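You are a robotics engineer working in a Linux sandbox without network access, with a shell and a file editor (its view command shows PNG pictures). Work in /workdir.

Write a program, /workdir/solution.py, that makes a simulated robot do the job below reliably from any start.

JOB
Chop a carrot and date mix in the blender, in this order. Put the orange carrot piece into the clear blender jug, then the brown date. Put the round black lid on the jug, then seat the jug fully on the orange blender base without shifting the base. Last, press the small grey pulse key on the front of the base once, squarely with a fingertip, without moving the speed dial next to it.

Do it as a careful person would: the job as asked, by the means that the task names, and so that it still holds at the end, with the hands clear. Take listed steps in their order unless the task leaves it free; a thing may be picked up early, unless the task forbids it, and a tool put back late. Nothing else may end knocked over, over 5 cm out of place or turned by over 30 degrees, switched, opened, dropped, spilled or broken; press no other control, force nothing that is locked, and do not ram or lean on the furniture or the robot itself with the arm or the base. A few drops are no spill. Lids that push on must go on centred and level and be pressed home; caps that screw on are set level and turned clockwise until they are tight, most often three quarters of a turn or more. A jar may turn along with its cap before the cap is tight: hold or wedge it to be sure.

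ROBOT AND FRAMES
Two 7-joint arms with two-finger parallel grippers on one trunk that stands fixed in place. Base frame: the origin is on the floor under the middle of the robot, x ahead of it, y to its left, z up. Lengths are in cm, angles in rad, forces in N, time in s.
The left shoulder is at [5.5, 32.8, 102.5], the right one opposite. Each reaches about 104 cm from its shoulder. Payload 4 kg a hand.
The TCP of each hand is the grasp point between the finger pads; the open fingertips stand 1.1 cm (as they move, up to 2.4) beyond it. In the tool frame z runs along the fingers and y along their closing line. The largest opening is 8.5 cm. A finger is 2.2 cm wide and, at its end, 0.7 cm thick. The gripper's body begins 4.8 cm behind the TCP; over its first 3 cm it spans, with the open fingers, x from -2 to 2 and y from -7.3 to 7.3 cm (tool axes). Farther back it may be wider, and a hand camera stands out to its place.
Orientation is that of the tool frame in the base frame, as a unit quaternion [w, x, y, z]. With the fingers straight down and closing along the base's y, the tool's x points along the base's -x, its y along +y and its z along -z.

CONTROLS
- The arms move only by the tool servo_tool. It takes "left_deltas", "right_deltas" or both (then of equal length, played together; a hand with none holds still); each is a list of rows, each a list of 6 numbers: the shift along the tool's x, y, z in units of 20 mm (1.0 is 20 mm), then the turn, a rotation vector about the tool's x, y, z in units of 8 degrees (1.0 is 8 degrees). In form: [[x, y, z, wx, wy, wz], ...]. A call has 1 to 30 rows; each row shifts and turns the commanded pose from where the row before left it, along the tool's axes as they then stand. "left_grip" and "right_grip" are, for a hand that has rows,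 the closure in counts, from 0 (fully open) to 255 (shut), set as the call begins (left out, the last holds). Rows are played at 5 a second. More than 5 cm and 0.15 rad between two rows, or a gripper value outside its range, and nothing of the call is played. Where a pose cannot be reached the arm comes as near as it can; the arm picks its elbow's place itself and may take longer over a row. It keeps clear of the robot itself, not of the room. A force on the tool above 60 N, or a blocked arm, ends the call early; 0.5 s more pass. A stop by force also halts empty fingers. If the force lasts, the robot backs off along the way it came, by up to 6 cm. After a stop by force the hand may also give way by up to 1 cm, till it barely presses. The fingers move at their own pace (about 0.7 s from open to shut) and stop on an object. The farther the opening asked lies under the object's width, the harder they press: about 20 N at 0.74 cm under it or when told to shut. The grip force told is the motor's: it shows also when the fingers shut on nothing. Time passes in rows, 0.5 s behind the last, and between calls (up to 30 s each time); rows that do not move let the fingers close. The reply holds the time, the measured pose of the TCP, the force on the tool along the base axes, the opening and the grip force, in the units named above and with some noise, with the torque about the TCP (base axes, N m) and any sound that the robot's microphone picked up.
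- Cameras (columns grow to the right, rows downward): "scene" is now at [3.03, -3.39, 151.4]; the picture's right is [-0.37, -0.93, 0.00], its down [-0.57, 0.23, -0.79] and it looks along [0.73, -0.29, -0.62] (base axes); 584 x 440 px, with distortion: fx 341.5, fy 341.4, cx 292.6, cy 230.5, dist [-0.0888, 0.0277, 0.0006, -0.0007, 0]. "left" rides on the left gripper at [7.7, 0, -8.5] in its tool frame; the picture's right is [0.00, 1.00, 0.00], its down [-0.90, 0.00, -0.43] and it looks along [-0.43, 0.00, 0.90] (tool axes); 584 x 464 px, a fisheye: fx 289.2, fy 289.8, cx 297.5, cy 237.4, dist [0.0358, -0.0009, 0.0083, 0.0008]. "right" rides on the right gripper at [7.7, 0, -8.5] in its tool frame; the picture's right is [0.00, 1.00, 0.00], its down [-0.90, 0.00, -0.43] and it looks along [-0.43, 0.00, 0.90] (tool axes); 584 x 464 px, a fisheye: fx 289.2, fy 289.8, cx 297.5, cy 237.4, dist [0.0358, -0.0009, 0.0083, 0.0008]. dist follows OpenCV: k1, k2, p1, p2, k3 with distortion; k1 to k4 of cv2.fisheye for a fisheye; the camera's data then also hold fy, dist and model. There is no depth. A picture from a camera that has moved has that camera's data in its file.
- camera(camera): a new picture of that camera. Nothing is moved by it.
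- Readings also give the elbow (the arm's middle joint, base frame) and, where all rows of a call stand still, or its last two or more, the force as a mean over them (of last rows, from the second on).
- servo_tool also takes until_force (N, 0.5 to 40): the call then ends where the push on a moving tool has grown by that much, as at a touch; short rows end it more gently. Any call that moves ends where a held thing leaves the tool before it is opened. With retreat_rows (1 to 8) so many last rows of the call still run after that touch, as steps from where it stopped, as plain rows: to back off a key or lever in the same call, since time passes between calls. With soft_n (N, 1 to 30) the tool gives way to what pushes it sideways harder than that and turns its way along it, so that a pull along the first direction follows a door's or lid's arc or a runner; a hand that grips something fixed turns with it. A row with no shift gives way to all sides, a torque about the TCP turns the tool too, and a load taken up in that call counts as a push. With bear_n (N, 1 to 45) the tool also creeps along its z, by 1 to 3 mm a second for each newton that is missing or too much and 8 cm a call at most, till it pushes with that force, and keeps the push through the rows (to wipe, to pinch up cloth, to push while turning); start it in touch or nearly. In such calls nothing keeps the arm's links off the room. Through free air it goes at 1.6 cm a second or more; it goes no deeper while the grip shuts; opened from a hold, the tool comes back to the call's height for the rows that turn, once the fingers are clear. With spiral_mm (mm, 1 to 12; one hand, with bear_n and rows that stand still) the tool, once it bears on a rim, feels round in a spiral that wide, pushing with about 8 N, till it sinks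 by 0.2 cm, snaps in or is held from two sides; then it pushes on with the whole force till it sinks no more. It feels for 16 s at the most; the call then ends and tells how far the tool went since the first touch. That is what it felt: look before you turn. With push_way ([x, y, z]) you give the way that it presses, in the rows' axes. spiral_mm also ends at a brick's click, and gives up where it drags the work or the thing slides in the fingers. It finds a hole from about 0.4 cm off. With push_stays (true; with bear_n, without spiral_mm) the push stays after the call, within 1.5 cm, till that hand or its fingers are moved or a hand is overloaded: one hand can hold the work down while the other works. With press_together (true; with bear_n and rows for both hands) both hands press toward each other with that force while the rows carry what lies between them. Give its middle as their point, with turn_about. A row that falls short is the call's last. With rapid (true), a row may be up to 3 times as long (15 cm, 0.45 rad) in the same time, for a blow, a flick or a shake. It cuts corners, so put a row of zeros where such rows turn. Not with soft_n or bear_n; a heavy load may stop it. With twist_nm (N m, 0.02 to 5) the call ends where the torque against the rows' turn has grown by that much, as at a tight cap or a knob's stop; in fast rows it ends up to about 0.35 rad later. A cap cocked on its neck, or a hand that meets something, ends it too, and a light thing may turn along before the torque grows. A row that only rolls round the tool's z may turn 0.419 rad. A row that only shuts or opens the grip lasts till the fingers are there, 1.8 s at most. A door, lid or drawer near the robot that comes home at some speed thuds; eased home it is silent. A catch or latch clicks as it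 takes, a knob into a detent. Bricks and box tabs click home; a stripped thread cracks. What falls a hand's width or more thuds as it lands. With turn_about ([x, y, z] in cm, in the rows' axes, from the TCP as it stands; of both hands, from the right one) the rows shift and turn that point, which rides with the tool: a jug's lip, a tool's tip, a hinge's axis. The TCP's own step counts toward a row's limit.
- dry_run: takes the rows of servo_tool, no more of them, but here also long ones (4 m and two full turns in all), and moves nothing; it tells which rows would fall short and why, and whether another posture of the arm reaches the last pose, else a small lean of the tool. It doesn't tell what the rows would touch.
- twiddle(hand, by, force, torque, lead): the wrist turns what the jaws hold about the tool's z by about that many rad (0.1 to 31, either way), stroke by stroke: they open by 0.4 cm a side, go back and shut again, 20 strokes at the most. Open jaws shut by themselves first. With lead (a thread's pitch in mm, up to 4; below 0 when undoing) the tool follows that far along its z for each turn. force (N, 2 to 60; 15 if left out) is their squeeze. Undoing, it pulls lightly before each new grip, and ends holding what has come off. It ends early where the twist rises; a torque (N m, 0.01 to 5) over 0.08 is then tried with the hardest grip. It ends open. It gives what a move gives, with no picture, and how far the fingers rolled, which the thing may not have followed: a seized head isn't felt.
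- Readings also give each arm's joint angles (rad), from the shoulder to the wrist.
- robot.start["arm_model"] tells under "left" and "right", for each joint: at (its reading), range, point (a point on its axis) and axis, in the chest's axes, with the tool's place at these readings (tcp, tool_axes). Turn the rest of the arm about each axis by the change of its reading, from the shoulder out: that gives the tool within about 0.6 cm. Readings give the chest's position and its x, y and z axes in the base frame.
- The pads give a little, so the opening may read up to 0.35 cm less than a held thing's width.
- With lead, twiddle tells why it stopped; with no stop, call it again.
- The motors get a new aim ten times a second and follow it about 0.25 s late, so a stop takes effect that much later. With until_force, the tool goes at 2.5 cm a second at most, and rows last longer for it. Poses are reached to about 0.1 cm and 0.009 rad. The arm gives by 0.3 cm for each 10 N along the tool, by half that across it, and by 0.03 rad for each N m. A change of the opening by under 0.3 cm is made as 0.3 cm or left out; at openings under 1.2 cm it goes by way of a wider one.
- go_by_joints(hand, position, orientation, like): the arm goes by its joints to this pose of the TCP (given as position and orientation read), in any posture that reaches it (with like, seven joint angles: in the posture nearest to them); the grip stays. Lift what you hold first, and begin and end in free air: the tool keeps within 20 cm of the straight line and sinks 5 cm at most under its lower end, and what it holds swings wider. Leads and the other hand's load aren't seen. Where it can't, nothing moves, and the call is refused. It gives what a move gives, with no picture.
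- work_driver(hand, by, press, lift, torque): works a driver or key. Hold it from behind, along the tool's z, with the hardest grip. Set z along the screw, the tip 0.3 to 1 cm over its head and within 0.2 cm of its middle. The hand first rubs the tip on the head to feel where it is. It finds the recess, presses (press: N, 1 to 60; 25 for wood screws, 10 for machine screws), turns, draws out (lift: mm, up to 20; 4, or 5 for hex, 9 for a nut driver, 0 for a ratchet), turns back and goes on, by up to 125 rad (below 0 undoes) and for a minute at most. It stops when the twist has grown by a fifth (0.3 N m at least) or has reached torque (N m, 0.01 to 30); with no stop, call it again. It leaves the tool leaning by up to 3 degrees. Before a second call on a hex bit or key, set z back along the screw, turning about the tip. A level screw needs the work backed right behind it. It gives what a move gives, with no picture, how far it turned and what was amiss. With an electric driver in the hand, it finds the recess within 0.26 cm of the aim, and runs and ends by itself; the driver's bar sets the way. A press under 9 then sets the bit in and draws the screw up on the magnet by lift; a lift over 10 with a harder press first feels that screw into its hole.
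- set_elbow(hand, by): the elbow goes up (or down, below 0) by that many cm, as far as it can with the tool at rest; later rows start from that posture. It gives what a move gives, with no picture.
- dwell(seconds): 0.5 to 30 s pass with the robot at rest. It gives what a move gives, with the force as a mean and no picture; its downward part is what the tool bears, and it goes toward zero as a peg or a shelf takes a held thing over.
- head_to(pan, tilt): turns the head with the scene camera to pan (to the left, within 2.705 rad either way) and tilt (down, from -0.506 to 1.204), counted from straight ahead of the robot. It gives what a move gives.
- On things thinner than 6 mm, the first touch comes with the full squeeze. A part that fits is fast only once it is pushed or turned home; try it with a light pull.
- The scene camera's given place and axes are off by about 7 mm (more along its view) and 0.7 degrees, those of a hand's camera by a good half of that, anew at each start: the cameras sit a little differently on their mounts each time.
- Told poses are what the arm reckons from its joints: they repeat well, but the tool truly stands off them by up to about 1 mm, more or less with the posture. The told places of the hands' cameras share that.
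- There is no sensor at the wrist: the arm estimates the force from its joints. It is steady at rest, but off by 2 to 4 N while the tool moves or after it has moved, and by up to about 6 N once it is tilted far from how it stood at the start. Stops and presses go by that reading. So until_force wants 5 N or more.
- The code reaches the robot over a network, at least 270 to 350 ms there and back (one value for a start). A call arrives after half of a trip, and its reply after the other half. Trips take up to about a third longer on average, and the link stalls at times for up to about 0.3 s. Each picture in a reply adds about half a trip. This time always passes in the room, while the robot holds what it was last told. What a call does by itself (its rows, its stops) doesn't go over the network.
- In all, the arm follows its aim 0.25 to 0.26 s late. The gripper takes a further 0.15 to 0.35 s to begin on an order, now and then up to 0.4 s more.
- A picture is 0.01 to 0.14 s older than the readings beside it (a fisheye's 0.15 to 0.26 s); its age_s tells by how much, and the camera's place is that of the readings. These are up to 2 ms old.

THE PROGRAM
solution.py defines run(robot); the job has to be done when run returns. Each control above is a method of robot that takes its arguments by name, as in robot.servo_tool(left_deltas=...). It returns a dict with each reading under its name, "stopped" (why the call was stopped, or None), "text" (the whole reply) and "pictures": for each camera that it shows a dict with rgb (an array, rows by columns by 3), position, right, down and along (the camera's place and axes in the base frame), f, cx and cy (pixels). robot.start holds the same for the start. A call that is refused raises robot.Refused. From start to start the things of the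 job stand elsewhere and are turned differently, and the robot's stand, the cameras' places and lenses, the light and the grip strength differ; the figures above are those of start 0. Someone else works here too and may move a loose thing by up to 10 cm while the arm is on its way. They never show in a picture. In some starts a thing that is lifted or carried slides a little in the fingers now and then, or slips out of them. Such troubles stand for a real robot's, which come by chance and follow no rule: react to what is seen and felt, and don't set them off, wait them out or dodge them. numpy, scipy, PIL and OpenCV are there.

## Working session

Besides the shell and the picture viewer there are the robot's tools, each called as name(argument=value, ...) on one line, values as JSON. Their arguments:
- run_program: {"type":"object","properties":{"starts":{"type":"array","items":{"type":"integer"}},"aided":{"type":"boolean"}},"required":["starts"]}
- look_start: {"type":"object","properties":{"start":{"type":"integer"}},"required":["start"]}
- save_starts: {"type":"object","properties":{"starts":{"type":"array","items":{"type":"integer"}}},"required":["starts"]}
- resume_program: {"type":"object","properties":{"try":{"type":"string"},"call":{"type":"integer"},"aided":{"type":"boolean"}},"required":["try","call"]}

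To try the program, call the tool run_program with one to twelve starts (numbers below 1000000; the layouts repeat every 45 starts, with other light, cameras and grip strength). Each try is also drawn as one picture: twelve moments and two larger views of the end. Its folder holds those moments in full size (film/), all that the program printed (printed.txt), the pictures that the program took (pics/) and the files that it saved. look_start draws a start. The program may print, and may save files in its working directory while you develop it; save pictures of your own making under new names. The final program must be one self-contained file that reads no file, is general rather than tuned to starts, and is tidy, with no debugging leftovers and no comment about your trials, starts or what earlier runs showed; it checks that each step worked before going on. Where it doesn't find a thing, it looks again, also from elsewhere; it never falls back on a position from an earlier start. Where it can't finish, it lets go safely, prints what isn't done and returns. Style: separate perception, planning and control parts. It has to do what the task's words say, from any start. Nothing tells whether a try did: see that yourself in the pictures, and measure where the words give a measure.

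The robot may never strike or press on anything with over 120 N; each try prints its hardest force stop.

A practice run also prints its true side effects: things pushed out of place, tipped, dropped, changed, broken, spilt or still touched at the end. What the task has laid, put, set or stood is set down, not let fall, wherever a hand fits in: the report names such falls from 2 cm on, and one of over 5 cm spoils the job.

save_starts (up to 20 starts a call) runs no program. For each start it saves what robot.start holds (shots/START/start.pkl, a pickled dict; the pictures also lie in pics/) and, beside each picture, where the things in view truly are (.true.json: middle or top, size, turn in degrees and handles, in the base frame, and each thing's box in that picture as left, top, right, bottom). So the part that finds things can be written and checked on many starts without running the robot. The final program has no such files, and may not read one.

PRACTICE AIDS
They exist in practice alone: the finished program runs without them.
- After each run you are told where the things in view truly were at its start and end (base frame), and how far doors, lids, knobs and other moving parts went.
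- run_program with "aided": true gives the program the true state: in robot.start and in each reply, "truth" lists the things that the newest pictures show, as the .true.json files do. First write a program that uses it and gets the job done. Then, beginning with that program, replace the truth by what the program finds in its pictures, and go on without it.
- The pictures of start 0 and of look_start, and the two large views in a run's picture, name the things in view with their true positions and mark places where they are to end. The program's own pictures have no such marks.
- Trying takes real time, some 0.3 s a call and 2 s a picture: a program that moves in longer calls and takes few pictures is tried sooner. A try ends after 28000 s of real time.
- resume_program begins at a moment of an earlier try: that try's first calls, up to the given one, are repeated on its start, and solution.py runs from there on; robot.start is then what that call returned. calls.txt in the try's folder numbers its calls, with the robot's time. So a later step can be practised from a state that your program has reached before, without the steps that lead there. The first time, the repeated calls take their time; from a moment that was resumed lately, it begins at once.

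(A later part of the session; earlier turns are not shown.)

```bash
cd /workdir && cat src/c2_errands.py src/d_control.py
```

```text
# ======================================================================================
# Planning: the ways in which each thing can be taken and put down
# ======================================================================================

@dataclass(eq=False)
class Errand:
    """The options for a step, the fingers' opening in it, and the margins of the things that it comes close to."""
    options: list
    opening: float = None
    margins: dict = field(default_factory=dict)
    keep_clear: list = field(default_factory=list)
    lifts: tuple = None
    leeway: float = 0.0


@dataclass(eq=False)
class Load:
    """A held thing: its pose in the tool frame, where it was taken from, and the opening that it keeps up."""
    name: str
    grip: Pose
    home: Pose
    width: float = 0.0

    def balls(self):
        """Balls that cover the thing, the last one in its middle."""
        if self.name in PIECES:
            length, radius, _ = PIECES[self.name]
            balls = [(side * (length - radius), 0, radius, radius) for side in (-1, 1, 0)]
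        else:
            balls = [(*place[:2], 2.2, 2.0) for place in np.vstack([6.4 * ROUND[::3], 3.4 * ROUND[::6], UP])]
        if self.name == "jug":
            balls = [(x, y, z + LID_ON_JUG.p[2], r) for x, y, z, r in balls[:16:2]] + [(0, 0, 6, 5.7), (0, 0, 15, 6.6)]
        balls = np.array(balls, float)
        return np.column_stack([self.grip.at(balls[:, :3]), balls[:, 3]])


def both_ways(*angles):
    """Angles given in degrees, each with both signs."""
    return np.unique(np.outer(angles, [1, -1])) * DEG


def all_round(step):
    return np.arange(0, 360, step) * DEG


def reach_down(axes, middle, floor, openings):
    """The tool pose with these axes that has a point between its pads and no finger corner below a floor."""
    corners = [(x, side * (opening / 2 + 0.7), fingertip(opening))
               for x in (-1.1, 1.1) for side in (-1, 1) for opening in openings]
    pose = Pose(middle + 0.9 * axes[2, 0] * axes[:, 0], axes)
    return pose.back((pose.at(corners)[:, 2].min() - floor) / axes[2, 2])


def first_lookout(chain, tool, gaze, swing):
    """Raise a hand from its start pose, so that its camera faces where the head looks."""
    wrist = tool.at(chain.wrist)
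    wrist = 41 * heading(bearing(wrist) + np.clip(wrap(gaze - bearing(wrist)) / 2, -0.2, 0.2)) + wrist[2] * UP
    poses = [tool_pose(wrist, gaze + swing, pitch * DEG, roll).back(chain.wrist[2])
             for pitch in (40, 50) for roll in (0, np.pi)]
    return Errand([Option([pose], 0.1 * tool.angle_to(pose) - 0.05 * (pose.p - tool.p)[2]) for pose in poses])


def lookouts(spot, pitches, distance, gaze=None):
    """Poses from which a hand's camera looks down on a spot by one of these pitches, best toward the heading gaze."""
    sight = Pose(np.array([7.7, 0, -8.5]), turn([0, -14 * DEG, 0])).back(-distance)
    return Errand([Option([tool_pose(spot, yaw, pitch * DEG, roll) @ sight.inverse()],
                          0.005 * abs(pitch - pitches[0]) + (0 if gaze is None else wrap(yaw - gaze) ** 2 / 2))
                   for yaw in all_round(30) for pitch in pitches for roll in (0, np.pi)], FULL_OPENING)


def rests(chain, tool, keep_clear):
    """Poses in front of its own shoulder in which an arm can wait."""
    poses = [tool_pose(chain.shoulder + radius * heading(yaw) + rise * UP, yaw, pitch * DEG, roll).back(chain.wrist[2])
             for yaw in both_ways(0, 25, 50, 75, 100) for radius, rise in ((22, 48), (32, 42), (28, 56))
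             for pitch in (90, 60) for roll in all_round(90)]
    return Errand([Option([pose], 0.005 * norm(pose.p - tool.p) + 0.1 * pose.angle_to(tool)) for pose in poses],
                  keep_clear=keep_clear)


def piece_grasps(name, flat, piece):
    """Hover, take and lift, best from straight above and across the piece's length.

    A piece that may have toppled and lie flat is taken with the fingers' lowest corners."""
    length, radius, height = PIECES[name]
    opening, options = 2 * np.hypot(length, radius) + 0.7, []
    for askew, flip, lean, sideways in product(both_ways(0, 20, 40, 65), (0, np.pi), both_ways(0, 12, 24, 36),
                                               both_ways(0, 8)):
        axes = tool_pose(piece.p, piece.yaw + askew + flip, np.pi / 2 - lean).R @ turn([sideways, 0, 0])
        grasp = reach_down(axes, piece.at((0 if flat else height) * UP), COUNTER + 0.15 * height, (opening, 2 * radius))
        cost = (askew / 0.7) ** 2 + (lean / 0.55) ** 2 / radius + (sideways / 0.2 / radius) ** 2
        options.append(Option([grasp.back(8), grasp, grasp.shifted(6 * UP)], cost))
    return Errand(options, opening, {name: 0})


def piece_releases(jug):
    """Hover over the jug, then reach into its mouth as deep as the hand fits."""
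    options = []
    for yaw, lean, depth in product(all_round(30), both_ways(0, 15, 30, 45, 57), (3.5, 2, 0)):
        low = tool_pose(jug.at(UP * (JUG_WALL[1][1] - depth)) - lean * heading(yaw), yaw, np.pi / 2 - lean)
        options.append(Option([low.shifted(UP * (depth + 7.5)), low], 0.15 * (3.5 - depth) + 0.7 * lean ** 2))
    return Errand(options, None, {"jug": 1.2, "handle": 1.2})


def set_downs(load):
    """Bring a load over the place where it was taken, or over a free place near it."""
    shifts = [np.zeros(3)] + [radius * heading(yaw) for radius in (3, 7, 12) for yaw in all_round(45)]
    over = load.home.shifted(3 * UP) @ load.grip.inverse()
    return Errand([Option([over.shifted(shift)], 0.05 * norm(shift)) for shift in shifts])


def lid_entry(seated):
    """The lid's way into the jug's mouth: its near edge first, which centres it, and then level."""
    ahead = seated.R[:, 0]
    tilted = seated.turned(-10 * DEG * seated.R[:, 1], seated.at([-6.9, 0, LID_DISC[1]]))
    return [tilted.shifted(0.9 * ahead + 2.5 * UP), tilted.shifted(0.9 * ahead + 0.6 * UP),
            tilted.shifted(-0.1 * ahead + 0.3 * UP), seated.shifted(0.3 * UP)]


def lid_way(jug, yaw, side):
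    """The lid's poses from a halt beside the jug, where it does not hide the jug from the hand, to its seat."""
    seated = Pose.upright(jug.at(LID_ON_JUG.p), yaw)
    over = seated.shifted(6 * UP)
    return [over.shifted(seated.R @ [-11, 27 * side, 0]), over] + lid_entry(seated)


def lid_grasps(lid, jug):
    """Hover, take the knob and lift, in such a way that the lid can then be put on."""
    options = []
    for yaw, pitch, swing, side in product(all_round(20), (85, 72, 60, 50), both_ways(0, 30), (1, -1)):
        grasp = reach_down(lid.R @ tool_pose(lid.p, yaw - lid.yaw, pitch * DEG).R, lid.at(4.4 * UP), lid.p[2] + 3.2,
                           [2 * KNOB_RADIUS])
        in_lid = Pose.upright(lid.p, yaw).inverse() @ grasp
        way = [pose @ in_lid for pose in lid_way(jug, yaw + swing, side)]
        cost = 0.01 * (85 - pitch) + 0.2 * abs(swing) + 0.01 * norm((way[0].p - lid.p)[:2])
        options.append(Option([grasp.back(8), grasp, grasp.shifted(5 * UP)] + way, cost))
    return Errand(options, FULL_OPENING, {"lid": 0, "jug": 1.0})


def lid_placings(jug, load):
    """Take the held lid from a halt beside the jug to its seat."""
    ways = [[pose @ load.grip.inverse() for pose in lid_way(jug, yaw, side)]
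            for yaw in all_round(15) for side in (1, -1)]
    options = [Option(way, 0.01 * norm((way[0].p - load.home.p)[:2])) for way in ways]
    return Errand(options, None, {"jug": 0, "handle": 0}, leeway=0.3)


def jug_ways(jug, base):
    """The jug's poses up, across in front of the base and down onto it, and the cost of each such way."""
    seat = base.at(JUG_ON_BASE.p)
    over = seat + 4.5 * UP
    raised = np.r_[jug.p[:2], over[2]]
    for swing, bulge in product(both_ways(0, 15, 27, 38, 52, 75), (0.2, 0.05)):
        middle = (raised + over) / 2 - bulge * norm(over - raised) * base.R[:, 0]
        yield ([Pose.upright(place, jug.yaw + share * swing)
                for place, share in ((raised, 0), (middle, 0.5), (over, 1), (seat, 1))], 0.3 * abs(swing) + 0.2 - bulge)


def hook_poses(side):
    """In the jug's frame: the hand before the handle, its shut fingers in it, deep enough to spread, and bearing it."""
    inside, deep, loaded = (tool_pose((radius, 0, height), side * 93 * DEG, -2 * DEG, side * roll * DEG).back(-depth)
                            for radius, height, roll, depth in ((8.15, 15.95, 96, -0.3), (8.25, 15.95, 96, 1.0),
                                                                (8.1, 16.1, 99, 1.0)))
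    return [inside.back(5.5), inside, deep, loaded]


def hooks(jug, base):
    """Halt, then pass both fingers through the handle, one over the other, such that the jug can then be seated."""
    options, halts = [], ((8, 0, 0), (6, 15, 0), (5, 28, 0), (7, 5, 20))
    for side, (back, pitch, swing), (way, cost) in product((1, -1), halts, jug_ways(jug, base)):
        before, *_, loaded = poses = hook_poses(side)
        halt = before.turned(-side * DEG * np.array([pitch, 0, swing]), before.p).back(back)
        poses = [jug @ pose for pose in [halt.shifted([0.2 * swing, 0, 2 + 0.1 * pitch])] + poses]
        options.append(Option(poses + [pose @ loaded for pose in way] + [way[-1] @ before], cost + 0.01 * pitch))
    return Errand(options, 0.0, {"jug": 0, "handle": 0}, lifts=(JUG_WEIGHT, loaded.local(JUG_MIDDLE)))


def jug_turnings(jug, by):
    """Pinch the handle and lead it round the standing jug."""
    options = []
    for angle, pitch in product(both_ways(0, 20, 40), (10, 25, 40, 55)):
        pinch = jug @ tool_pose((JUG_HANDLE[3][0], 0, 17), np.pi + angle, pitch * DEG).back(1.0)
        arc = [pinch.turned(UP * by * share, jug.p) for share in (0, 0.25, 0.5, 0.75, 1)]
        if abs(angle) + pitch * DEG < 70 * DEG:
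            options.append(Option([pinch.back(8)] + arc + [arc[-1].back(8)], angle ** 2 + (pitch / 60) ** 2))
    return Errand(options, 4.0, {"jug": 0.5, "handle": 0})


def key_presses(base):
    """Halt before the key, then touch it with the shut fingers, as squarely as there is room for."""
    options = []
    for yaw, pitch, roll in product(both_ways(0, 4, 8, 13, 20), np.array([0, 5, 10, 16]) * DEG, both_ways(0, 90)):
        touch = base @ tool_pose(KEY_FACE, yaw, pitch, roll).back(fingertip(0))
        options.append(Option([touch.shifted(-7 * base.R[:, 0]), touch], (np.hypot(yaw, pitch) / 0.22) ** 2))
    return Errand(options, 0.0, {"base": 0})


# ======================================================================================
# Control
# ======================================================================================

FAST, CAREFUL, SLOW = 3.0, 1.5, 0.5
TOUCH = 8.0


class Arm:
    """One arm with its gripper, what it holds, and the poses that lead it out of a tight place."""

    def __init__(self, machine, side):
        self.machine, self.side = machine, side
        self.chain = Chain(machine.readings, side)
        self.load = None
        self.way_out = []
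        self.handicap = 0.0

    def reading(self, name):
        return np.array(self.machine.readings[f"{self.side}_{name}"], float)

    @property
    def pose(self):
        return Pose(self.reading("position"), Rotation.from_quat(np.roll(self.reading("orientation"), -1)).as_matrix())

    @property
    def q(self):
        return self.reading("joint angles")

    @property
    def opening(self):
        return float(self.reading("gripper_width"))

    @property
    def force(self):
        return self.reading("ft_force")

    @property
    def torque(self):
        return self.reading("ft_torque")

    def hand(self, opening=None):
        """Balls that cover the hand and its load."""
        balls = hand_balls(self.opening if opening is None else opening)
        return balls if self.load is None else np.vstack([balls, self.load.balls()])

    def servo(self, poses, still=1, **more):
        """Play one row for each pose, and then some rows at rest. Tells whether a touch ended them."""
        steps = [start.inverse() @ end for start, end in zip([self.pose] + poses, poses)]
        rows = [np.r_[step.p / 2, turn_vector(step.R) / (8 * DEG)].tolist() for step in steps] + [[0.0] * 6] * still
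        stopped = self.machine.call("servo_tool", **{f"{self.side}_deltas": rows}, **more)["stopped"]
        touched = "as much as was asked" in stopped
        if not touched and ("blocked" in stopped or "force" in stopped):
            raise Trouble(f"the {self.side} arm met something")
        return touched

    def unload(self):
        """Note that the load has left the hand and should be somewhere below it."""
        load, self.load = self.load, None
        self.machine.kitchen.expect(load.name, Pose(np.r_[self.pose.p[:2], COUNTER]))
        return load

    def check_hold(self, stopped):
        """Notice if the fingers have lost what they pinched."""
        if self.load and self.load.width and ("left the tool" in stopped or self.opening < 0.4 * self.load.width):
            raise Slipped(f"the {self.unload().name} slipped out of the fingers")

    def set_opening(self, opening):
        counts = int(round(255 * (1 - np.clip(opening / FULL_OPENING, 0, 1))))
        self.servo([], still=7, **{f"{self.side}_grip": counts})

    def move(self, poses, step=FAST, until_force=None):
        """Pass poses in straight lines, by rows of that length. Tells whether a touch ended the move."""
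        guard = {} if until_force is None else {"until_force": until_force}
        stalls = 0
        while stalls < 3:
            way = self.pose.steps_along(poses, step)
            if self.servo(way[:29], **guard):
                return True
            reached = int(np.argmin([self.pose.gap_to(pose, 10) - 0.02 * i for i, pose in enumerate(way[:29])]))
            if len(way) <= 29 and self.pose.gap_to(way[-1], 10) < 0.35 + 0.2 * stalls:
                return False
            stalls += reached < 10
            poses = way[min(reached + 1, len(way) - 1):]
        raise Trouble(f"the {self.side} arm does not get to its aim")

    def follow(self, poses):
        """Pass poses part by part, for as long as the elbow goes the way that is foreseen. Tells whether it did."""
        way, q = self.pose.steps_along(poses, FAST), self.q[None]
        for part in np.array_split(np.array(way), np.ceil(len(way) / 10)):
            self.move(list(part))
            for pose in part:
                q, _ = self.chain.reach(q, pose.p, pose.R, 4)
            if norm(self.chain.elbow(q) - self.chain.elbow(self.q)) > 1.5:
                return False
        return True

    def carry(self, poses, step, until_force=None):
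        """Move such that the load passes these poses."""
        return self.move([pose @ self.load.grip.inverse() for pose in poses], step, until_force)

    def lower(self, by, until_force):
        """Aim lower, without making up for what holds the hand back. Tells whether that force was met."""
        way = self.pose.steps_to(self.pose.shifted(-by * UP), max(0.15, by / 26), 1)
        return self.servo(way, still=3, until_force=until_force)

    def back_out(self):
        way, self.way_out = self.way_out, []
        if way:
            self.move(way, CAREFUL)

    def let_go(self, opening, way_out):
        self.load, self.way_out = None, way_out
        self.set_opening(opening)
        self.back_out()

    def swing(self, q, splits=2):
        """Go by the joints to a posture. Tells whether the arm is then in it."""
        goal = self.chain.pose(q)
        try:
            reply = self.machine.call("go_by_joints", hand=self.side, position=goal.p.tolist(), like=q.tolist(),
                                      orientation=np.roll(Rotation.from_matrix(goal.R).as_quat(), 1).tolist())
        except self.machine.robot.Refused:
            return splits > 0 and self.swing((self.q + q) / 2, splits - 1) and self.swing(q, splits - 1)
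        if reply["stopped"]:
            raise Trouble(f"the {self.side} arm was stopped on its way")
        return np.abs(self.q - q).max() < 0.3


class Machine:
    """The robot with its newest readings, and its moves through the free room."""

    def __init__(self, robot, kitchen):
        self.robot, self.kitchen = robot, kitchen
        self.readings = dict(robot.start)
        self.clicks = 0
        self.arms = [Arm(self, side) for side in SIDES]

    def call(self, control, **arguments):
        reply = dict(getattr(self.robot, control)(**arguments))
        reply["stopped"] = reply.get("stopped") or ""
        self.readings.update(reply)
        self.clicks += "click" in reply["text"]
        for arm in self.arms:
            arm.check_hold(reply["stopped"])
        return reply

    def picture(self, camera):
        return self.call("camera", camera=camera)["pictures"][camera]

    def face(self, spot):
        sight = spot - self.robot.start["pictures"]["scene"]["position"][2] * UP
        self.call("head_to", pan=float(bearing(sight)), tilt=float(np.arctan2(-sight[2], norm(sight[:2]))))

    def other(self, arm):
        return self.arms[arm is self.arms[0]]

    def holder(self, name):
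        return next((arm for arm in self.arms if arm.load and arm.load.name == name), None)

    def free_arms(self):
        return [arm for arm in self.arms if arm.load is None]

    def planner(self, arm, errand, alone=False, over_counter=False):
        other = self.other(arm)
        fixed = [Rod(other.chain.shoulder, other.chain.shoulder - 30 * UP, 7.0)]
        fixed += [] if alone else arm_obstacles(other.chain, other.q)
        fixed += [self.kitchen.drop] if over_counter else []
        on_the_way = fixed + self.kitchen.obstacles({})
        within = fixed + self.kitchen.obstacles(errand.margins) + errand.keep_clear
        return ArmPlanner(arm.chain, arm.q, arm.hand(errand.opening), on_the_way, within, errand.lifts, errand.leeway)

    def best_arm(self, errands, arms=None):
        """The cost of the errands for the arm that suits them best, that arm and its plans."""
        best = np.inf, None, []
        for arm, extra in zip(arms or self.arms, (0, 0.3)):
            plans, extra = [], extra + arm.handicap
            for errand in errands:
                if extra + sum(plan.cost for plan in plans) + 0.4 < best[0]:
                    plans += self.planner(arm, errand, alone=True).plans(errand.options)[:1]
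            cost = extra + sum(plan.cost for plan in plans)
            if len(plans) == len(errands) and cost < best[0]:
                best = cost, arm, plans
        return best

    def assign(self, errands, arms=None):
        """Choose the arm for the errands, and take the other one out of its way."""
        _, arm, plans = self.best_arm(errands, arms)
        if arm is None:
            raise OutOfReach("neither arm finds room for it")
        other = self.other(arm)
        self.arms = [arm, other]
        postures = np.vstack([plan.postures[::-4] for plan in plans] + [plan.postures[0] for plan in plans])
        swept = [solid for q in postures for solid in arm_obstacles(arm.chain, q)]
        rest = rests(other.chain, other.pose, [Group(swept, 8.0)])
        if self.planner(other, rest).gaps(other.q, rest.keep_clear)[0, 0] < 0.6:
            self.approach(other, rest)
        return arm

    def travel(self, arm, errand, joint_cost=0.5):
        """Approach an errand, if need be by way of a rest; an arm that finds no way is less apt to be chosen again."""
        try:
            return self.approach(arm, errand, joint_cost)
        except OutOfReach:
            arm.handicap += 2.0
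            if arm.load is not None:
                raise
        self.approach(arm, rests(arm.chain, arm.pose, []))
        return self.approach(arm, errand)

    def approach(self, arm, errand, joint_cost=0.5):
        """Take an arm to the beginning of the best option, and give that option's poses."""
        if errand.opening is not None and errand.opening < arm.opening - 0.3:
            arm.set_opening(errand.opening)
        loaded = over_counter = arm.load is not None
        for _ in range(8):
            planner = self.planner(arm, errand, over_counter=over_counter)
            plan, route = planner.first_passable(planner.plans(errand.options, joint_cost + loaded))
            if plan is None and not over_counter:
                break
            if plan is None:
                over_counter = False
            elif route is not None:
                all(arm.swing(q) for q in route)
                joint_cost += 1
            elif arm.follow(plan.lead):
                if errand.opening is not None and errand.opening > arm.opening + 0.3:
                    arm.set_opening(errand.opening)
                return plan.option.poses
        raise OutOfReach(f"the {arm.side} arm finds no free way")
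```

```bash
cd /workdir && cat src/b3_find.py src/b4_kitchen.py
```

```text
# ======================================================================================
# Perception: finding the things
# ======================================================================================

def find_mount_error(views, mount):
    """How a hand camera truly sits against its told place, from the open fingers in its pictures."""
    fingers = Edges(OPEN_GRIPPER.points - mount.p, OPEN_GRIPPER.along, OPEN_GRIPPER.lighter)
    steps = np.arange(-1, 1.01, 0.14)
    places = mount.p + np.stack(np.meshgrid(steps, steps, 1.5 * steps), -1).reshape(-1, 3)
    scores = outline_scores(views, lambda eye: fingers, [Pose(places)], 2.5)[0]
    matches = [fit_outline(views, lambda eye: fingers, Pose(places[i]), [0.3] * 3 + [0.005] * 3, (7, 5, 3, 2, 2))
               for i in best_apart(scores, places, 0.35, 4)]
    best = max(matches, key=lambda match: match.support)
    return Match(mount.inverse() @ Pose(mount.p) @ best.pose.inverse() @ mount, best.support, best.seen)


def white_of(picture):
    """The colour in which a camera shows grey things."""
    pixels = picture["rgb"][::3, ::3].reshape(-1, 3).astype(float)
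    pixels = pixels[pixels.mean(1) >= min(30, np.median(pixels.mean(1)))] + 1
    return np.median(pixels / pixels.mean(1, keepdims=True), 0)


def is_orange(rgb):
    red, green, blue = np.moveaxis(rgb, -1, 0)
    return (red > 1.75 * blue) & (red > 1.28 * green) & (green > 1.18 * blue) & (red > 45)


@dataclass(eq=False)
class Patch:
    """A level square to search, kept to the inside of a box if one is given, and how far things may lean on it."""
    centre: np.ndarray
    radius: float
    bounds: object = None
    lean: float = 0.0

    def grid(self, step):
        steps = np.arange(-self.radius, self.radius + step / 2, step)
        return self.centre + np.dstack([*np.meshgrid(steps, steps), np.zeros((len(steps), len(steps)))])

    def holds(self, points):
        return np.ones(points.shape[:-1], bool) if self.bounds is None else self.bounds.distance(points) <= 0

    def places(self, step):
        points = self.grid(step).reshape(-1, 3)
        return points[self.holds(points)]


def likely_poses(view, outline, patch, yaws, count, step=0.8, height=0.0):
    """The upright poses on a patch at which the outline of a thing of that height matches a picture best."""
    places = patch.places(step)
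    sights = unit(places[:, None] + np.outer([0, 0.5, 1], height * UP) - view.eye)
    places = places[(sights @ view.camera.R[:, 2]).max(1) > np.cos(60 * DEG)]
    if not len(places):
        return []
    blur = np.clip(0.45 * step * view.focal[0] / np.median(norm(places + height / 2 * UP - view.eye)), 1.2, 5)
    scores = outline_scores([view], outline, [Pose.upright(places, yaw) for yaw in yaws], blur)
    return [Pose.upright(places[i], yaws[np.argmax(scores[:, i])])
            for i in best_apart(scores.max(0), places, 2.0, count)]


def best_match(matches, support, seen):
    return max((match for match in matches if match.support >= support and match.seen >= seen),
               key=lambda match: match.support, default=None)


def find_base(view, level, last=None):
    """The blender's base: where it last stood, or else among the large orange areas of a picture."""
    if last is not None:
        match = refit_base(view, last)
        if best_match([match], 0.55, 70) or best_match([match], 0.7, 40):
            return match
    orange = (is_orange(cv2.GaussianBlur(view.rgb, (0, 0), 1.0)) & (view.free > 0.5)).astype(np.uint8)
    orange = cv2.morphologyEx(orange, cv2.MORPH_CLOSE, np.ones((15, 15)))
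    _, _, stats, middles = cv2.connectedComponentsWithStats(orange)
    matches = []
    for i in 1 + np.argsort(-stats[1:, 4])[:2]:
        spot = view.on_level(middles[i], level + 11)
        if stats[i, 4] * (norm(spot - view.eye) / view.focal[0]) ** 2 < 35:
            continue
        away = bearing(spot - view.eye)
        patch = Patch(spot + 4 * heading(away) - 11 * UP, 11)
        for guess in likely_poses(view, base_outline, patch, away + np.arange(-70, 71, 14) * DEG, 3, 1.0, 18):
            matches.append(refit_base(view, guess))
    return best_match(matches, 0.5, 70)


def refit_base(view, guess):
    return fit_outline([view], joined(base_outline, key_outline), guess, (1.5, 1.5, 0.5, 0, 0, 0.15), (8, 5, 3, 2, 2))


def find_jug(view, patch, lidded, last=None):
    """The standing jug; where its handle is not seen it keeps its last turn."""
    body, handle = joined(foot_outline, wall_outline, rim_outline), handle_outline
    coarse, yaws = joined(body, shadow_outline), [last.yaw if last else 0.0]
    if lidded:
        sides = joined(partial(foot_outline, lidded=True), wall_outline)
        body = coarse = joined(partial(below_lid, sides), top_outline)
        handle = partial(below_lid, handle_outline)
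    guesses = [guess for rough in likely_poses(view, coarse, patch, yaws, 3, height=25)
               for guess in likely_poses(view, body, Patch(rough.p, 2.25), yaws, 1, 0.25, 25)]
    guesses += [last] if last else []
    matches = [fit_outline([view], body, guess, (1, 1, 0.3, patch.lean, patch.lean, 0), (8, 5, 3, 2, 2))
               for guess in guesses]
    plain = best_match(matches, 0.4, 50) or best_match(matches, 0.7, 35)
    match = plain or (last and best_match(matches[-1:], 0.3, 50))
    if match is None:
        return None
    turns = [match.pose @ Pose.upright(np.zeros(3), angle) for angle in np.arange(0, 360, 3) * DEG]
    blur = np.clip(0.25 * view.focal[0] / norm(match.pose.p + 16 * UP - view.eye), 1.2, 5)
    guess = turns[np.argmax(outline_scores([view], handle, turns, blur))]
    support = 0.45 if last and guess.gap_to(last, 10) < 3 else 0.65
    turned = best_match([fit_outline([view], handle, guess, (0.2, 0.2, 0.2, 0, 0, 0.06))], support, 24)
    if turned is None:
        sure = overhead(view.eye - match.pose.p) or (match.support > 0.62 and match.seen > 75)
        return plain and replace(match, whole=False, sure=sure)
    return fit_outline([view], joined(body, handle), turned.pose, (0.5, 0.5, 0.2, patch.lean, patch.lean, 0.06))


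def find_hooked_jug(view, guess):
    """The jug with the fingers in its handle; its foot strays mostly along them or downward."""
    outline = joined(wall_outline, top_outline, handle_outline, foot_outline)
    matches = [fit_outline([view], outline, guess.shifted(guess.R @ [0, along, -down]),
                           (0.2, 0.5, 0.4, 0.02, 0.02, 0.03), (20, 12, 8, 5, 3, 3), 16 * UP)
               for along, down in ((0, 0), (0, 0.7), (-0.6, 0), (0.6, 0))]
    match = best_match(matches, 0.42, 30)
    return match and replace(match, pose=Pose(guess.at(guess.local(match.pose.p) * [0.5, 1, 1]), guess.R))


def find_lid(view, patch):
    """The lid, lying with its knob up."""
    matches = [fit_outline([view], lid_outline, guess, (1, 1, 0.15 + 10 * patch.lean, patch.lean, patch.lean, 0),
                           (10, 6, 4, 3, 2, 2)) for guess in likely_poses(view, lid_outline, patch, [0.0], 3)]
    return best_match([match for match in matches if is_black_disc(view, match.pose)], 0.5, 20)


def find_held_lid(view, guess):
    """The lid in the fingers, where it may have slid or sagged."""
    matches = [fit_outline([view], lid_outline, guess.shifted(guess.R @ [along, 0, -down]),
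                           (0.6, 0.15, 0.5, 0.01, 0.06, 0), (14, 8, 4, 3, 2))
               for along in (0, -1, 1) for down in (0, 1)]
    return best_match(matches, 0.5, 14)


def find_lid_on_jug(view, jug):
    return find_lid(view, Patch(jug.at(LID_ON_JUG.p), 4, lean=0.06))


def find_jug_on_base(view, jug, base):
    """The poses of the base and of the jug on it, whose foot is hidden in the ring."""
    outline = joined(partial(below_lid, joined(wall_outline, handle_outline)), top_outline)
    jug = best_match([fit_outline([view], outline, jug.turned(UP * swing, jug.p).shifted(UP * lift),
                                  (1, 1, 0.7, 0.05, 0.05, 0.1), (10, 6, 4, 3, 2, 2))
                      for swing in (0, -0.12, 0.12) for lift in (0, 1.5)], 0.5, 60)
    base = best_match([refit_base(view, base)], 0.35, 60)
    return jug and base and (base.pose, jug.pose)


def is_black_disc(view, lid):
    shades = []
    for radii in ((2, 4, 5.5, 7), (9.5, 11)):
        points = lid.at(np.vstack([ROUND * radius + 2 * UP for radius in radii]))
        shades.append(sample(view.channels, view.project(points))[view.sees(points), GREY])
    return min(map(len, shades)) > 20 and np.percentile(shades[0], 80) < 0.72 * np.median(shades[1])


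def top_view(view, patch, height, step):
    """A patch as seen from above at some height: its points, their colours and which of them are seen."""
    points = patch.grid(step) + UP * height
    return points, sample(cv2.GaussianBlur(view.rgb, (0, 0), 0.8), view.project(points)), view.sees(points)


def spot_pose(view, points, height):
    """The pose of a thing that covers these points of a top view at its middle's height, smeared along the sight."""
    middle = points.mean(0)
    slant = (middle - view.eye)[:2] / (view.eye - middle)[2]
    _, axes = np.linalg.eigh(np.cov(points[:, :2].T) - np.outer(slant, slant) * height ** 2 / 3)
    return Pose.upright(middle - height * UP, bearing(axes[:, 1]))


def find_carrot(view, patch, step=0.15):
    """The carrot piece: an orange spot of its size that is wholly in view."""
    length, radius, height = CARROT_HALF
    points, colours, seen = top_view(view, patch, height, step)
    labels, _ = ndimage.label(ndimage.binary_opening(is_orange(colours), iterations=3))
    matches = []
    for number, box in enumerate(ndimage.find_objects(labels), 1):
        inside = labels[box] == number
        pose = spot_pose(view, points[box][inside], height)
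        share = inside.sum() * step ** 2 / (4 * length * radius) * unit(view.eye - pose.at(height * UP))[2]
        if patch.holds(pose.p) and seen[box][inside].mean() > 0.8:
            matches.append(Match(pose, min(share, 1 / share), inside.sum()))
    return best_match(matches, 0.4, 1)


def fit_oval(tone, seed, slant, blur, step):
    """The date's outline near a seed in a top view: how well the tone drops across it, its middle, turn and points."""
    middles = seed + np.array(list(product(np.arange(-1.2, 1.3, 0.2), repeat=2))) / step
    fits = []
    for yaw, radius in product(np.arange(0, 180, 10) * DEG, (0.7, 1.0)):
        axes = turn(UP * yaw)[:2, :2] * [DATE_HALF[0], radius]
        shape = np.linalg.cholesky(axes @ axes.T + np.outer(slant, slant) / 2)
        rim, out = ROUND[::2, :2] @ shape.T / step, blur / step * unit(ROUND[::2, :2] @ np.linalg.inv(shape))
        drops = np.tanh(2 * (sample(tone, middles[:, None] + rim - out) - sample(tone, middles[:, None] + rim + out)))
        fits.append((drops.mean(1).max(), middles[np.argmax(drops.mean(1))], yaw, rim))
    return max(fits, key=lambda fit: fit[0])


def find_date(view, patch, step=0.2):
    """The date: an oval that is browner than all around it, and darker or sharper than the stone's veins."""
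    points, colours, seen = top_view(view, patch, DATE_HALF[2], step)
    red, green, blue = cv2.split(cv2.GaussianBlur(colours, (0, 0), 0.17 / step) + 1)
    shade, redness = green + blue, 2 * red / (green + blue)
    layers = np.dstack([np.log(redness ** 3 / shade), -np.log(shade), redness])
    shifts = np.round(ROUND[::3, :2] * 2.8 / step).astype(int)
    around = np.sort([np.roll(shade, shift, (0, 1)) for shift in shifts], 0)[2:6].mean(0)
    seeds = (1 - shade / around) * np.clip((redness - 1.06) / 0.1, 0, 1) * seen * patch.holds(points)
    matches = []
    for i in best_apart(seeds.ravel() - 0.2, points.reshape(-1, 3), 2.5, 10):
        sight = points.reshape(-1, 3)[i] - view.eye
        seed, blur = np.unravel_index(i, seeds.shape)[::-1], max(0.3, norm(sight) / 200)
        sharpness, middle, yaw, rim = fit_oval(layers[..., 0].copy(), seed, sight[:2] / sight[2], blur, step)
        inside = np.median(sample(layers, middle + np.vstack([0.3 * rim, 0.65 * rim])), 0)
        contrast, darkness, _ = inside - np.median(sample(layers, middle + 3 / step * ROUND[:, :2]), 0)
        outline = sample(points, middle + rim)
        credit = max(sharpness - 0.8, 0)
        dark = darkness + 2 * credit > 0.62 - norm(sight) / 400 or patch.centre[2] > COUNTER + 1
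        if dark and contrast > 0.7 and 1.1 - credit / 4 < inside[2] < 1.55 and view.sees(outline).mean() > 0.85:
            pose = Pose.upright(outline.mean(0) - DATE_HALF[2] * UP, yaw)
            sure = credit > 0 and contrast > 1.1 and unit(-sight)[2] > 0.52
            matches.append(Match(pose, sharpness - blur / 2.5, len(rim), sure=sure))
    return best_match(matches, 0.58, 1)


def find_piece(name, view, patch):
    return (find_carrot if name == "carrot" else find_date)(view, patch)


def find_in_jug(name, view, jug):
    floor = jug.at(JUG_FOOT[2] * UP)
    return find_piece(name, view, Patch(floor, 9, Column(floor - UP, JUG_FLOOR_RADIUS, 10)))


# ======================================================================================
# Perception: the cameras and what is known of the room
# ======================================================================================

COUNTER = 84.9


class Eyes:
    """Makes views of pictures. Pictures that show a hand's open fingers correct the place of its camera."""
    FINGER_VIEWS = 4

    def __init__(self, pictures):
        self.whites = {camera: [] for camera in pictures}
        self.errors = {camera: Pose(np.zeros(3)) for camera in pictures}
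        self.finger_views = {side: [] for side in SIDES}

    def view(self, camera, picture, arms, of_load=False):
        """A view without the parts that the arms hide; their loads hide things too, unless the view is of them."""
        self.whites[camera].append(white_of(picture))
        for arm in arms:
            if arm.side == camera and arm.load is None and abs(arm.opening - FULL_OPENING) < 0.1:
                self.calibrate(camera, picture, arm.pose)
        balls = [arm.chain.balls(arm.q, hand_balls(arm.opening) if of_load else arm.hand()) for arm in arms]
        blockers = np.vstack([np.column_stack([centres[0], radii]) for centres, radii in balls])
        return View(picture, told_camera(picture) @ self.errors[camera], np.median(self.whites[camera], 0), blockers)

    def calibrate(self, side, picture, tool):
        views = self.finger_views[side]
        if len(views) < self.FINGER_VIEWS:
            mount = views[0].camera if views else tool.inverse() @ told_camera(picture)
            views.append(View(picture, mount))
            match = find_mount_error(views, mount)
            if match.support > 0.4:
                self.errors[side] = match.pose

    def align_head(self, sightings):
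        """Turn the head's camera so that it sees things where the hands' cameras saw them at the same time."""
        turns = [np.cross(unit(view.camera.local(match.pose.p)), unit(view.camera.local(near.pose.p)))
                 for (name, view, match), (same, hand_view, near) in product(sightings, repeat=2)
                 if name == same and hand_view.fisheye and not view.fisheye and norm(match.pose.p - near.pose.p) < 6]
        if turns:
            self.errors["scene"] = Pose(np.zeros(3), turn(np.median(turns, 0)))


class Kitchen:
    """The things as last seen, and the zones to keep out of, laid out from where the blender's base is found."""

    def __init__(self):
        self.things, self.ranges = {}, {}
        self.loose = ["base", "jug", "lid", "carrot", "date"]
        self.lidded = self.handle_seen = False
        self.frame = self.worktop = self.drop = None
        self.zones = [Box(Pose(np.zeros(3)), (-200, -200, 0), (200, 200, COUNTER + 18), 2.0)]

    def lay_out(self, base):
        frame = self.frame = Pose.upright(np.r_[base.p[:2], COUNTER], base.yaw)
        self.worktop = Box(frame, (-30, -15, -5), (15, 105, 50))
        self.drop = Drop(frame, (-300, -300, -90), (-28, 300, 200), 7.0)
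        counter = [Box(frame, (-28, -60, -90), (30, 300, -0.5), 0.8), Box(frame, (-28, -60, -90), (30, 300, -4))]
        walls = [Box(frame, (20, -200, -90), (90, 300, 200)), Box(frame, (-300, -100, -90), (90, -47, 200))]
        cupboards = [Box(frame, (-15, 18, 68), (30, 300, 200)), Box(frame, (-300, -60, 68), (-55, -12, 200))]
        sink = [Box(frame, (-300, -60, -90), (-38, 13, 3), 2.5)]
        juicer = [Column(frame.at([2.7, y, 0]), radius, height)
                  for y, radius, height in ((29.3, 9.8, 25), (29.3, 4.8, 36), (41, 6.4, 24))]
        juicer += [Rod(*frame.at([[-5, 29.5, 19], [-9.5, 29.5, 15.5]]), 2.2)]
        vessels = [Column(frame.at([x, y, 0]), radius, height) for x, y, radius, height in (
            (-50.5, -17, 9.2, 35), (-50.5, -17, 4, 43), (-71.5, -6, 12.8, 39), (-71.5, -6, 5, 49),
            (-88.5, -0.6, 3.6, 33), (-7, -21, 8, 25), (-22.5, -39, 13, 25), (-10, 114, 17, 17))]
        cutlery = [Column(frame.at([0, 58, 0]), 7.4, 13), Column(frame.at([-0.5, 55.5, 13]), 10, 6)]
        self.zones = counter + walls + cupboards + sink + vessels + [Group(juicer, 3.5), Group(cutlery)]

    def solids(self):
        """The things' names and shapes."""
        for name, pose in self.things.items():
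            if name == "base":
                yield name, Box(pose, (-11, -9.8, 0), (9.8, 9.8, 15.5), 2.0)
                yield name, Column(pose.p, 6.5, BASE_RING[3], 2.0)
            elif name == "jug":
                yield name, Column(pose.p, 5.8, 9, 3.0)
                yield name, Column(pose.p + 9 * UP, 6.7, 9, 3.0, bore=5.9)
                yield name, Column(pose.p + 18 * UP, 7.5, 7, 3.0, bore=6.9)
                yield "handle", Rod(pose.at([10, 0, 10]), pose.at([10, 0, 22]), 1.5, 3.0)
            elif name in PIECES:
                length, radius, _ = PIECES[name]
                yield name, Rod(*pose.at([[radius - length, 0, radius], [length - radius, 0, radius]]), radius, 1.5)
            if name == "lid" or (name == "jug" and self.lidded):
                underside = pose.p if name == "lid" else pose.at(LID_ON_JUG.p)
                yield name, Column(underside, 8.0, 3.0, 2.0)
                yield name, Column(underside, 3.0, 5.2, 2.0)

    def obstacles(self, margins):
        """All obstacles; some things may be given other margins, and with a margin of 0 they are left out."""
        solids = [replace(solid, margin=margins.get(name, solid.margin)) for name, solid in self.solids()]
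        return BODY + self.zones + [solid for solid in solids if solid.margin > 0]

    def patch(self, name, anywhere):
        if anywhere or name not in self.things:
            return Patch(self.frame.at([-8, 45, 0]), 62, self.worktop)
        last = self.things[name].p
        return Patch(last, 14, lean=0.06) if last[2] > COUNTER + 5 else Patch(np.r_[last[:2], COUNTER], 14)

    def look_alikes(self, name):
        """Balls around the other orange and brown things, and around what shows through the jug and its handle."""
        balls = [("base", (0, 0, 10), 14), ("jug", (0, 0, 6), 6.5), ("jug", (9, 0, 13), 3.5), ("jug", (9, 0, 19), 3.5),
                 ("carrot", (0, 0, 1.5), 3.4), ("room", (-2, 59, 15), 8)]
        frames = dict(self.things, room=self.frame)
        return [np.r_[frames[other].at(place), radius] for other, place, radius in balls
                if other != name and other in frames]

    def find(self, name, view, anywhere):
        """Look for a thing in a view, near its last place or anywhere on the counter."""
        if name == "base":
            return find_base(view, COUNTER, self.things.get(name))
        if self.frame is None:
            return None
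        patch = self.patch(name, anywhere)
        if name == "jug":
            return find_jug(view, patch, self.lidded, self.things.get(name))
        if name == "lid":
            return find_lid(view, patch)
        return find_piece(name, view.without(self.look_alikes(name)), patch)

    def spot(self, name, view, anywhere=False, wanted=True):
        """Find a thing and note its pose; an earlier sighting from nearer by holds till the thing is seen to move.

        An unsure match at a new place only counts for a piece that is wanted, since a closer look will follow."""
        match = self.find(name, view, anywhere)
        if match is None:
            return None
        last = self.things.get(name)
        if name in PIECES and last is not None and match.pose.angle_to(last) > np.pi / 2:
            match.pose = match.pose.turned(np.pi * UP, match.pose.p)
        distance = norm(match.pose.p - view.eye)
        moved = last is None or match.pose.gap_to(last, 4) > 0.6 + (max(distance, self.ranges[name]) / 60) ** 2
        if moved and not (match.sure or (wanted and name in PIECES)):
            return None
        if name == "jug":
            self.handle_seen = match.whole or (self.handle_seen and not moved)
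        if moved or distance < 1.2 * self.ranges[name]:
            if name == "base" and (last is None or (not moved and norm((last.p - self.frame.p)[:2]) < 0.1)):
                self.lay_out(match.pose)
            self.things[name], self.ranges[name] = match.pose, distance
        return match

    def take_away(self, name):
        self.loose.remove(name)
        return self.things.pop(name)

    def expect(self, name, pose):
        """Note that a thing is out of the hand, and where it should now be."""
        if name not in self.loose:
            self.loose.append(name)
        self.things[name], self.ranges[name] = Pose.upright(pose.p, 0.0 if name == "lid" else pose.yaw), 80.0
```

```bash
cd /workdir && cat dev/rec.py dev/x5.py dev/lg.sh; cat dev/sum.py | head -40; ls runs/032_start1048; head -30 runs/032_start1048/calls.txt | cut -c1-200
```

```text
# ---------------- dev recorder
import pickle as _pk, time as _tm, builtins as _bi, io as _io
np.set_printoptions(precision=2, suppress=True, linewidth=200)
_run = run
class _R: pass
_S = _R(); _S.T = {}; _S.fresh = {}; _S.shots = []; _S.t = 0; _S.step = ''; _S.cook = None; _S.log = open('log.txt', 'w')
def _log(*a):
    _bi.print('%5.0f' % _S.t, *a, file=_S.log, flush=True)
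def print(*a):
    _bi.print(*a); _log('PRINT', *a)
def _loc(p):
    F = _S.cook and _S.cook.kitchen.frame
    return np.round(F.local(p) if F else np.array(p), 1)
def _true(name, T):
    n = {'base': 'blender drive', 'jug': 'blender jar', 'lid': 'blender lid', 'carrot': 'carrot piece', 'date': 'date'}[name]
    if n not in T: return None
    t = T[n]; c = np.array(t['centre'] if 'centre' in t else t['top'], float); y = t['yaw'] * DEG
    if name == 'jug':
        y += np.pi / 2
        if 'blender beater' in T: return np.array(T['blender beater']['centre']), UP * 3.1, y, t['tilt']
        return c, np.array([2.3, 0, 12.55]), y, t['tilt']
    if name == 'base': return c, UP * 16.6, y + np.pi / 2, 0
    return c, UP * {'lid': 2.6, 'carrot': 1.4, 'date': .9}[name], y + {'lid': 0, 'carrot': 79, 'date': -4}[name] * DEG, t['tilt']
def _err(name, m, T):
    if m is None: return 'none'
    s = 's%.2f n%d%s' % (m.support, m.seen, '' if m.whole else ' nohandle'); t = _true(name, T)
    if t is None: return s + ' at %s yaw %d tilt %.1f' % (_loc(m.pose.p), m.pose.yaw / DEG, m.pose.tilt / DEG)
    dy = wrap(m.pose.yaw - t[2]) / DEG
    if name in PIECES: dy = (dy + 90) % 180 - 90
    return s + ' err %s' % (m.pose.at(t[1]) - t[0]) + (' %.0fdeg' % dy if name != 'lid' else '') + (' tilt %.1f/%d' % (m.pose.tilt / DEG, t[3]) if m.pose.tilt > 1e-4 else '')
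class _Proxy:
    def __init__(s, r): s.r = r; s.start = r.start; s.Refused = r.Refused; s.note(r.start)
    def note(s, rep):
        _S.t = rep.get('time', _S.t)
        if rep.get('truth') is not None and rep.get('pictures'):
            _S.fresh = {t['name']: t for t in rep['truth']}; _S.T.update(_S.fresh)
    def __getattr__(s, name):
        def f(**a):
            try: rep = getattr(s.r, name)(**a)
            except s.Refused as e: _log('REFUSED', name, str(e)[:200], np.array(a.get('like', []))); raise
            s.note(rep)
            h = a.get('hand') or ('left' if 'left_deltas' in a else 'right' if 'right_deltas' in a else None)
            if h:
                extra = [l[:130] for l in rep['text'].split('\n') if not l.startswith(('left_', 'right_', 'chest', 'head', 'time', 'left joints', 'right joints', 'stops so far'))]
                what = 'JOINTS err %.2f q %s' % (np.abs(np.array(rep[h + '_joint angles']) - a['like']).max(), np.array(a['like'])) if 'like' in a else 'servo %d %s' % (len(a.get(h + '_deltas', [])), ' '.join('%s=%s' % (k[-5:], v) for k, v in a.items() if 'deltas' not in k))
                _log('  ', h[0].upper(), what, _loc(rep[h + '_position']), 'F', np.array(rep[h + '_ft_force']), *(['T', np.array(rep[h + '_ft_torque'])] if _S.cook.machine.holder('jug') else []), 'w', rep[h + '_gripper_width'], *(['!!'] + extra if extra else []))
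            return rep
        return f
_v = Eyes.view
def _view(self, camera, picture, arms, *a):
    v = _v(self, camera, picture, arms, *a); v.number = len(_S.shots); v.T = _S.fresh; v.name = camera; K = _S.cook.kitchen
    P = lambda p: None if p is None else (p.p, p.R)
    pic = dict(picture); pic['rgb'] = cv2.imencode('.png', picture['rgb'])[1]
    _S.shots.append(dict(cam=camera, pic=pic, camera=P(v.camera), white=np.median(self.whites[camera], 0), blockers=np.array(v.blockers), T=_S.fresh, allT=dict(_S.T), step=_S.step, t=_S.t,
        things={k: P(p) for k, p in K.things.items()}, frame=P(K.frame), lidded=K.lidded, loose=list(K.loose), tools={a.side: P(a.pose) for a in arms}, w={a.side: a.opening for a in arms}, q={a.side: a.q for a in arms},
        loads={a.side: a.load and (a.load.name, P(a.load.grip)) for a in arms}))
    _log('PIC', v.number, camera, 'eye', _loc(v.eye))
    return v
Eyes.view = _view
_f = Kitchen.find
def _find(self, name, view, *a, **k):
    m = _f(self, name, view, *a, **k)
    t = _true(name, view.T)
    if m is not None or (t is not None and view.sees(t[0])): _log('      see', view.number, view.name[0], name, _err(name, m, view.T))
    return m
Kitchen.find = _find
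def _wrap(fn, name):
    def g(view, *a, **k):
        m = fn(view, *a, **k); _log('      HELD', view.number, fn.__name__, _err(name, m, view.T)); return m
    return g
find_held_lid = _wrap(find_held_lid, 'lid'); find_hooked_jug = _wrap(find_hooked_jug, 'jug')
_si = sits_in
def sits_in(pose, seat, play):
    ok = _si(pose, seat, play); _log('      SITS', ok, pose.p - seat.p, 'tilt %.1f' % (pose.tilt / DEG), [(n, _S.fresh[n].get('centre', _S.fresh[n].get('top')), _S.fresh[n].get('tilt')) for n in ('blender lid', 'blender jar mouth', 'blender drive') if n in _S.fresh]); return ok
_fj = find_in_jug
def find_in_jug(name, view, jug):
    m = _fj(name, view, jug); _log('      INJUG', view.number, name, _err(name, m, view.T)); return m
_fp = ArmPlanner.first_passable
def _first(self, plans):
    p, r = _fp(self, plans)
    if p is None: _log('NOPLAN', len(plans)); return p, r
    F = _S.cook.kitchen.frame; R = (F.R.T if F else np.eye(3)) @ p.option.poses[0].R
    _log('plan', 'LR'[int(self.chain.shoulder[1] < 0)], 'cost %.2f (%.2f)' % (p.cost, p.option.cost), 'lead', p.lead and len(p.lead), 'route', r and len(r), 'yaw %d pitch %d' % (bearing(R[:, 2]) / DEG, -np.arcsin(R[2, 2].clip(-1, 1)) / DEG), p.postures[0])
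    return p, r
ArmPlanner.first_passable = _first
_a = Cook.attempt
def _att(self, step, tries):
    _S.cook = self; _S.step = getattr(step, '__name__', None) or step.args[0]; _log('=== STEP', _S.step); return _a(self, step, tries)
Cook.attempt = _att
def run(robot):
    t0 = _tm.time()
    try: _run(_Proxy(robot))
    finally:
        _pk.dump(_S.shots, open('shots.pkl', 'wb')); print('t %d real %d cpu %d pics %d' % (_S.t, _tm.time() - t0, _tm.process_time(), len(_S.shots)))


# fault injection
_done = set(); _rng = np.random.default_rng()
def _once(k):
    if k in _done: return False
    _done.add(k); print('INJECT', k); return True
_sv = Arm.servo
def _servo(self, poses, still=1, **more):
    l = self.load
    r = _sv(self, poses, still, **more)
    if l and l.name in PIECES and _once('drop ' + l.name):
        _sv(self, [], 5, **{self.side + '_grip': 100}); _sv(self, [], 7, **{self.side + '_grip': 255})
    return r
Arm.servo = _servo
_lj = Cook.lower_jug
def _lower(self, arm, seat):
    if _once('seat off'):
        d = 0.85 * heading(_rng.uniform(0, 7)); print(d); seat = seat.shifted(d)
    return _lj(self, arm, seat)
Cook.lower_jug = _lower
# lg.sh run start from-step [n]
sed -n "/=== STEP $3/,\$p" /workdir/runs/$(printf %03d $1)_start$2/log.txt | sed 's/stopped in row/row/; s/the force on the tool changed by as much as was asked.*/TOUCH/; s/  */ /g' | cut -c1-${W:-150} | head -${4:-60}
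# sum.py run : troubles + notable events per start
import sys,glob,re
for d in sorted(glob.glob('/workdir/runs/%03d_start*'%int(sys.argv[1])),key=lambda d:int(d.split('start')[1])):
    try: L=open(d+'/log.txt').read().split('\n')
    except OSError: continue
    steps=[l.split()[0] for l in L if '=== STEP' in l]
    print(d.split('_')[-1],'steps@',' '.join(steps),'lowerings',sum('servo 16 force=12' in l and ' T ' in l for l in L),'refused',sum('REFUSED' in l for l in L),'noplan',sum('NOPLAN' in l for l in L))
    for l in L:
        if 'PRINT Tr' in l or 'leant' in l or 'blocked' in l or 'limit' in l or 'left the tool' in l or 'SITS False' in l or 'reach' in l or ('JOINTS err' in l and float(l.split('err')[1].split()[0])>.3): print('   ',re.sub(r'  +',' ',l)[:190])
calls.txt
film
film.png
log.txt
pics
printed.txt
shots.pkl
solution.py
1 3.2 s servo_tool
2 4.6 s head_to
3 5.0 s camera
4 5.5 s camera
5 11.9 s head_to
6 16.1 s servo_tool
7 19.1 s servo_tool
8 21.5 s servo_tool
9 21.9 s camera
10 27.1 s servo_tool
11 30.1 s servo_tool
12 32.0 s servo_tool
13 36.3 s servo_tool
14 39.4 s servo_tool
15 39.8 s camera
16 46.0 s servo_tool
17 46.4 s camera
18 49.6 s servo_tool
19 52.2 s servo_tool
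20 52.6 s camera
21 57.1 s go_by_joints
22 60.6 s go_by_joints
23 62.0 s servo_tool
24 62.3 s camera
25 67.4 s servo_tool
26 70.2 s servo_tool
27 72.2 s servo_tool
28 76.3 s servo_tool
29 79.4 s servo_tool
30 79.7 s camera
```

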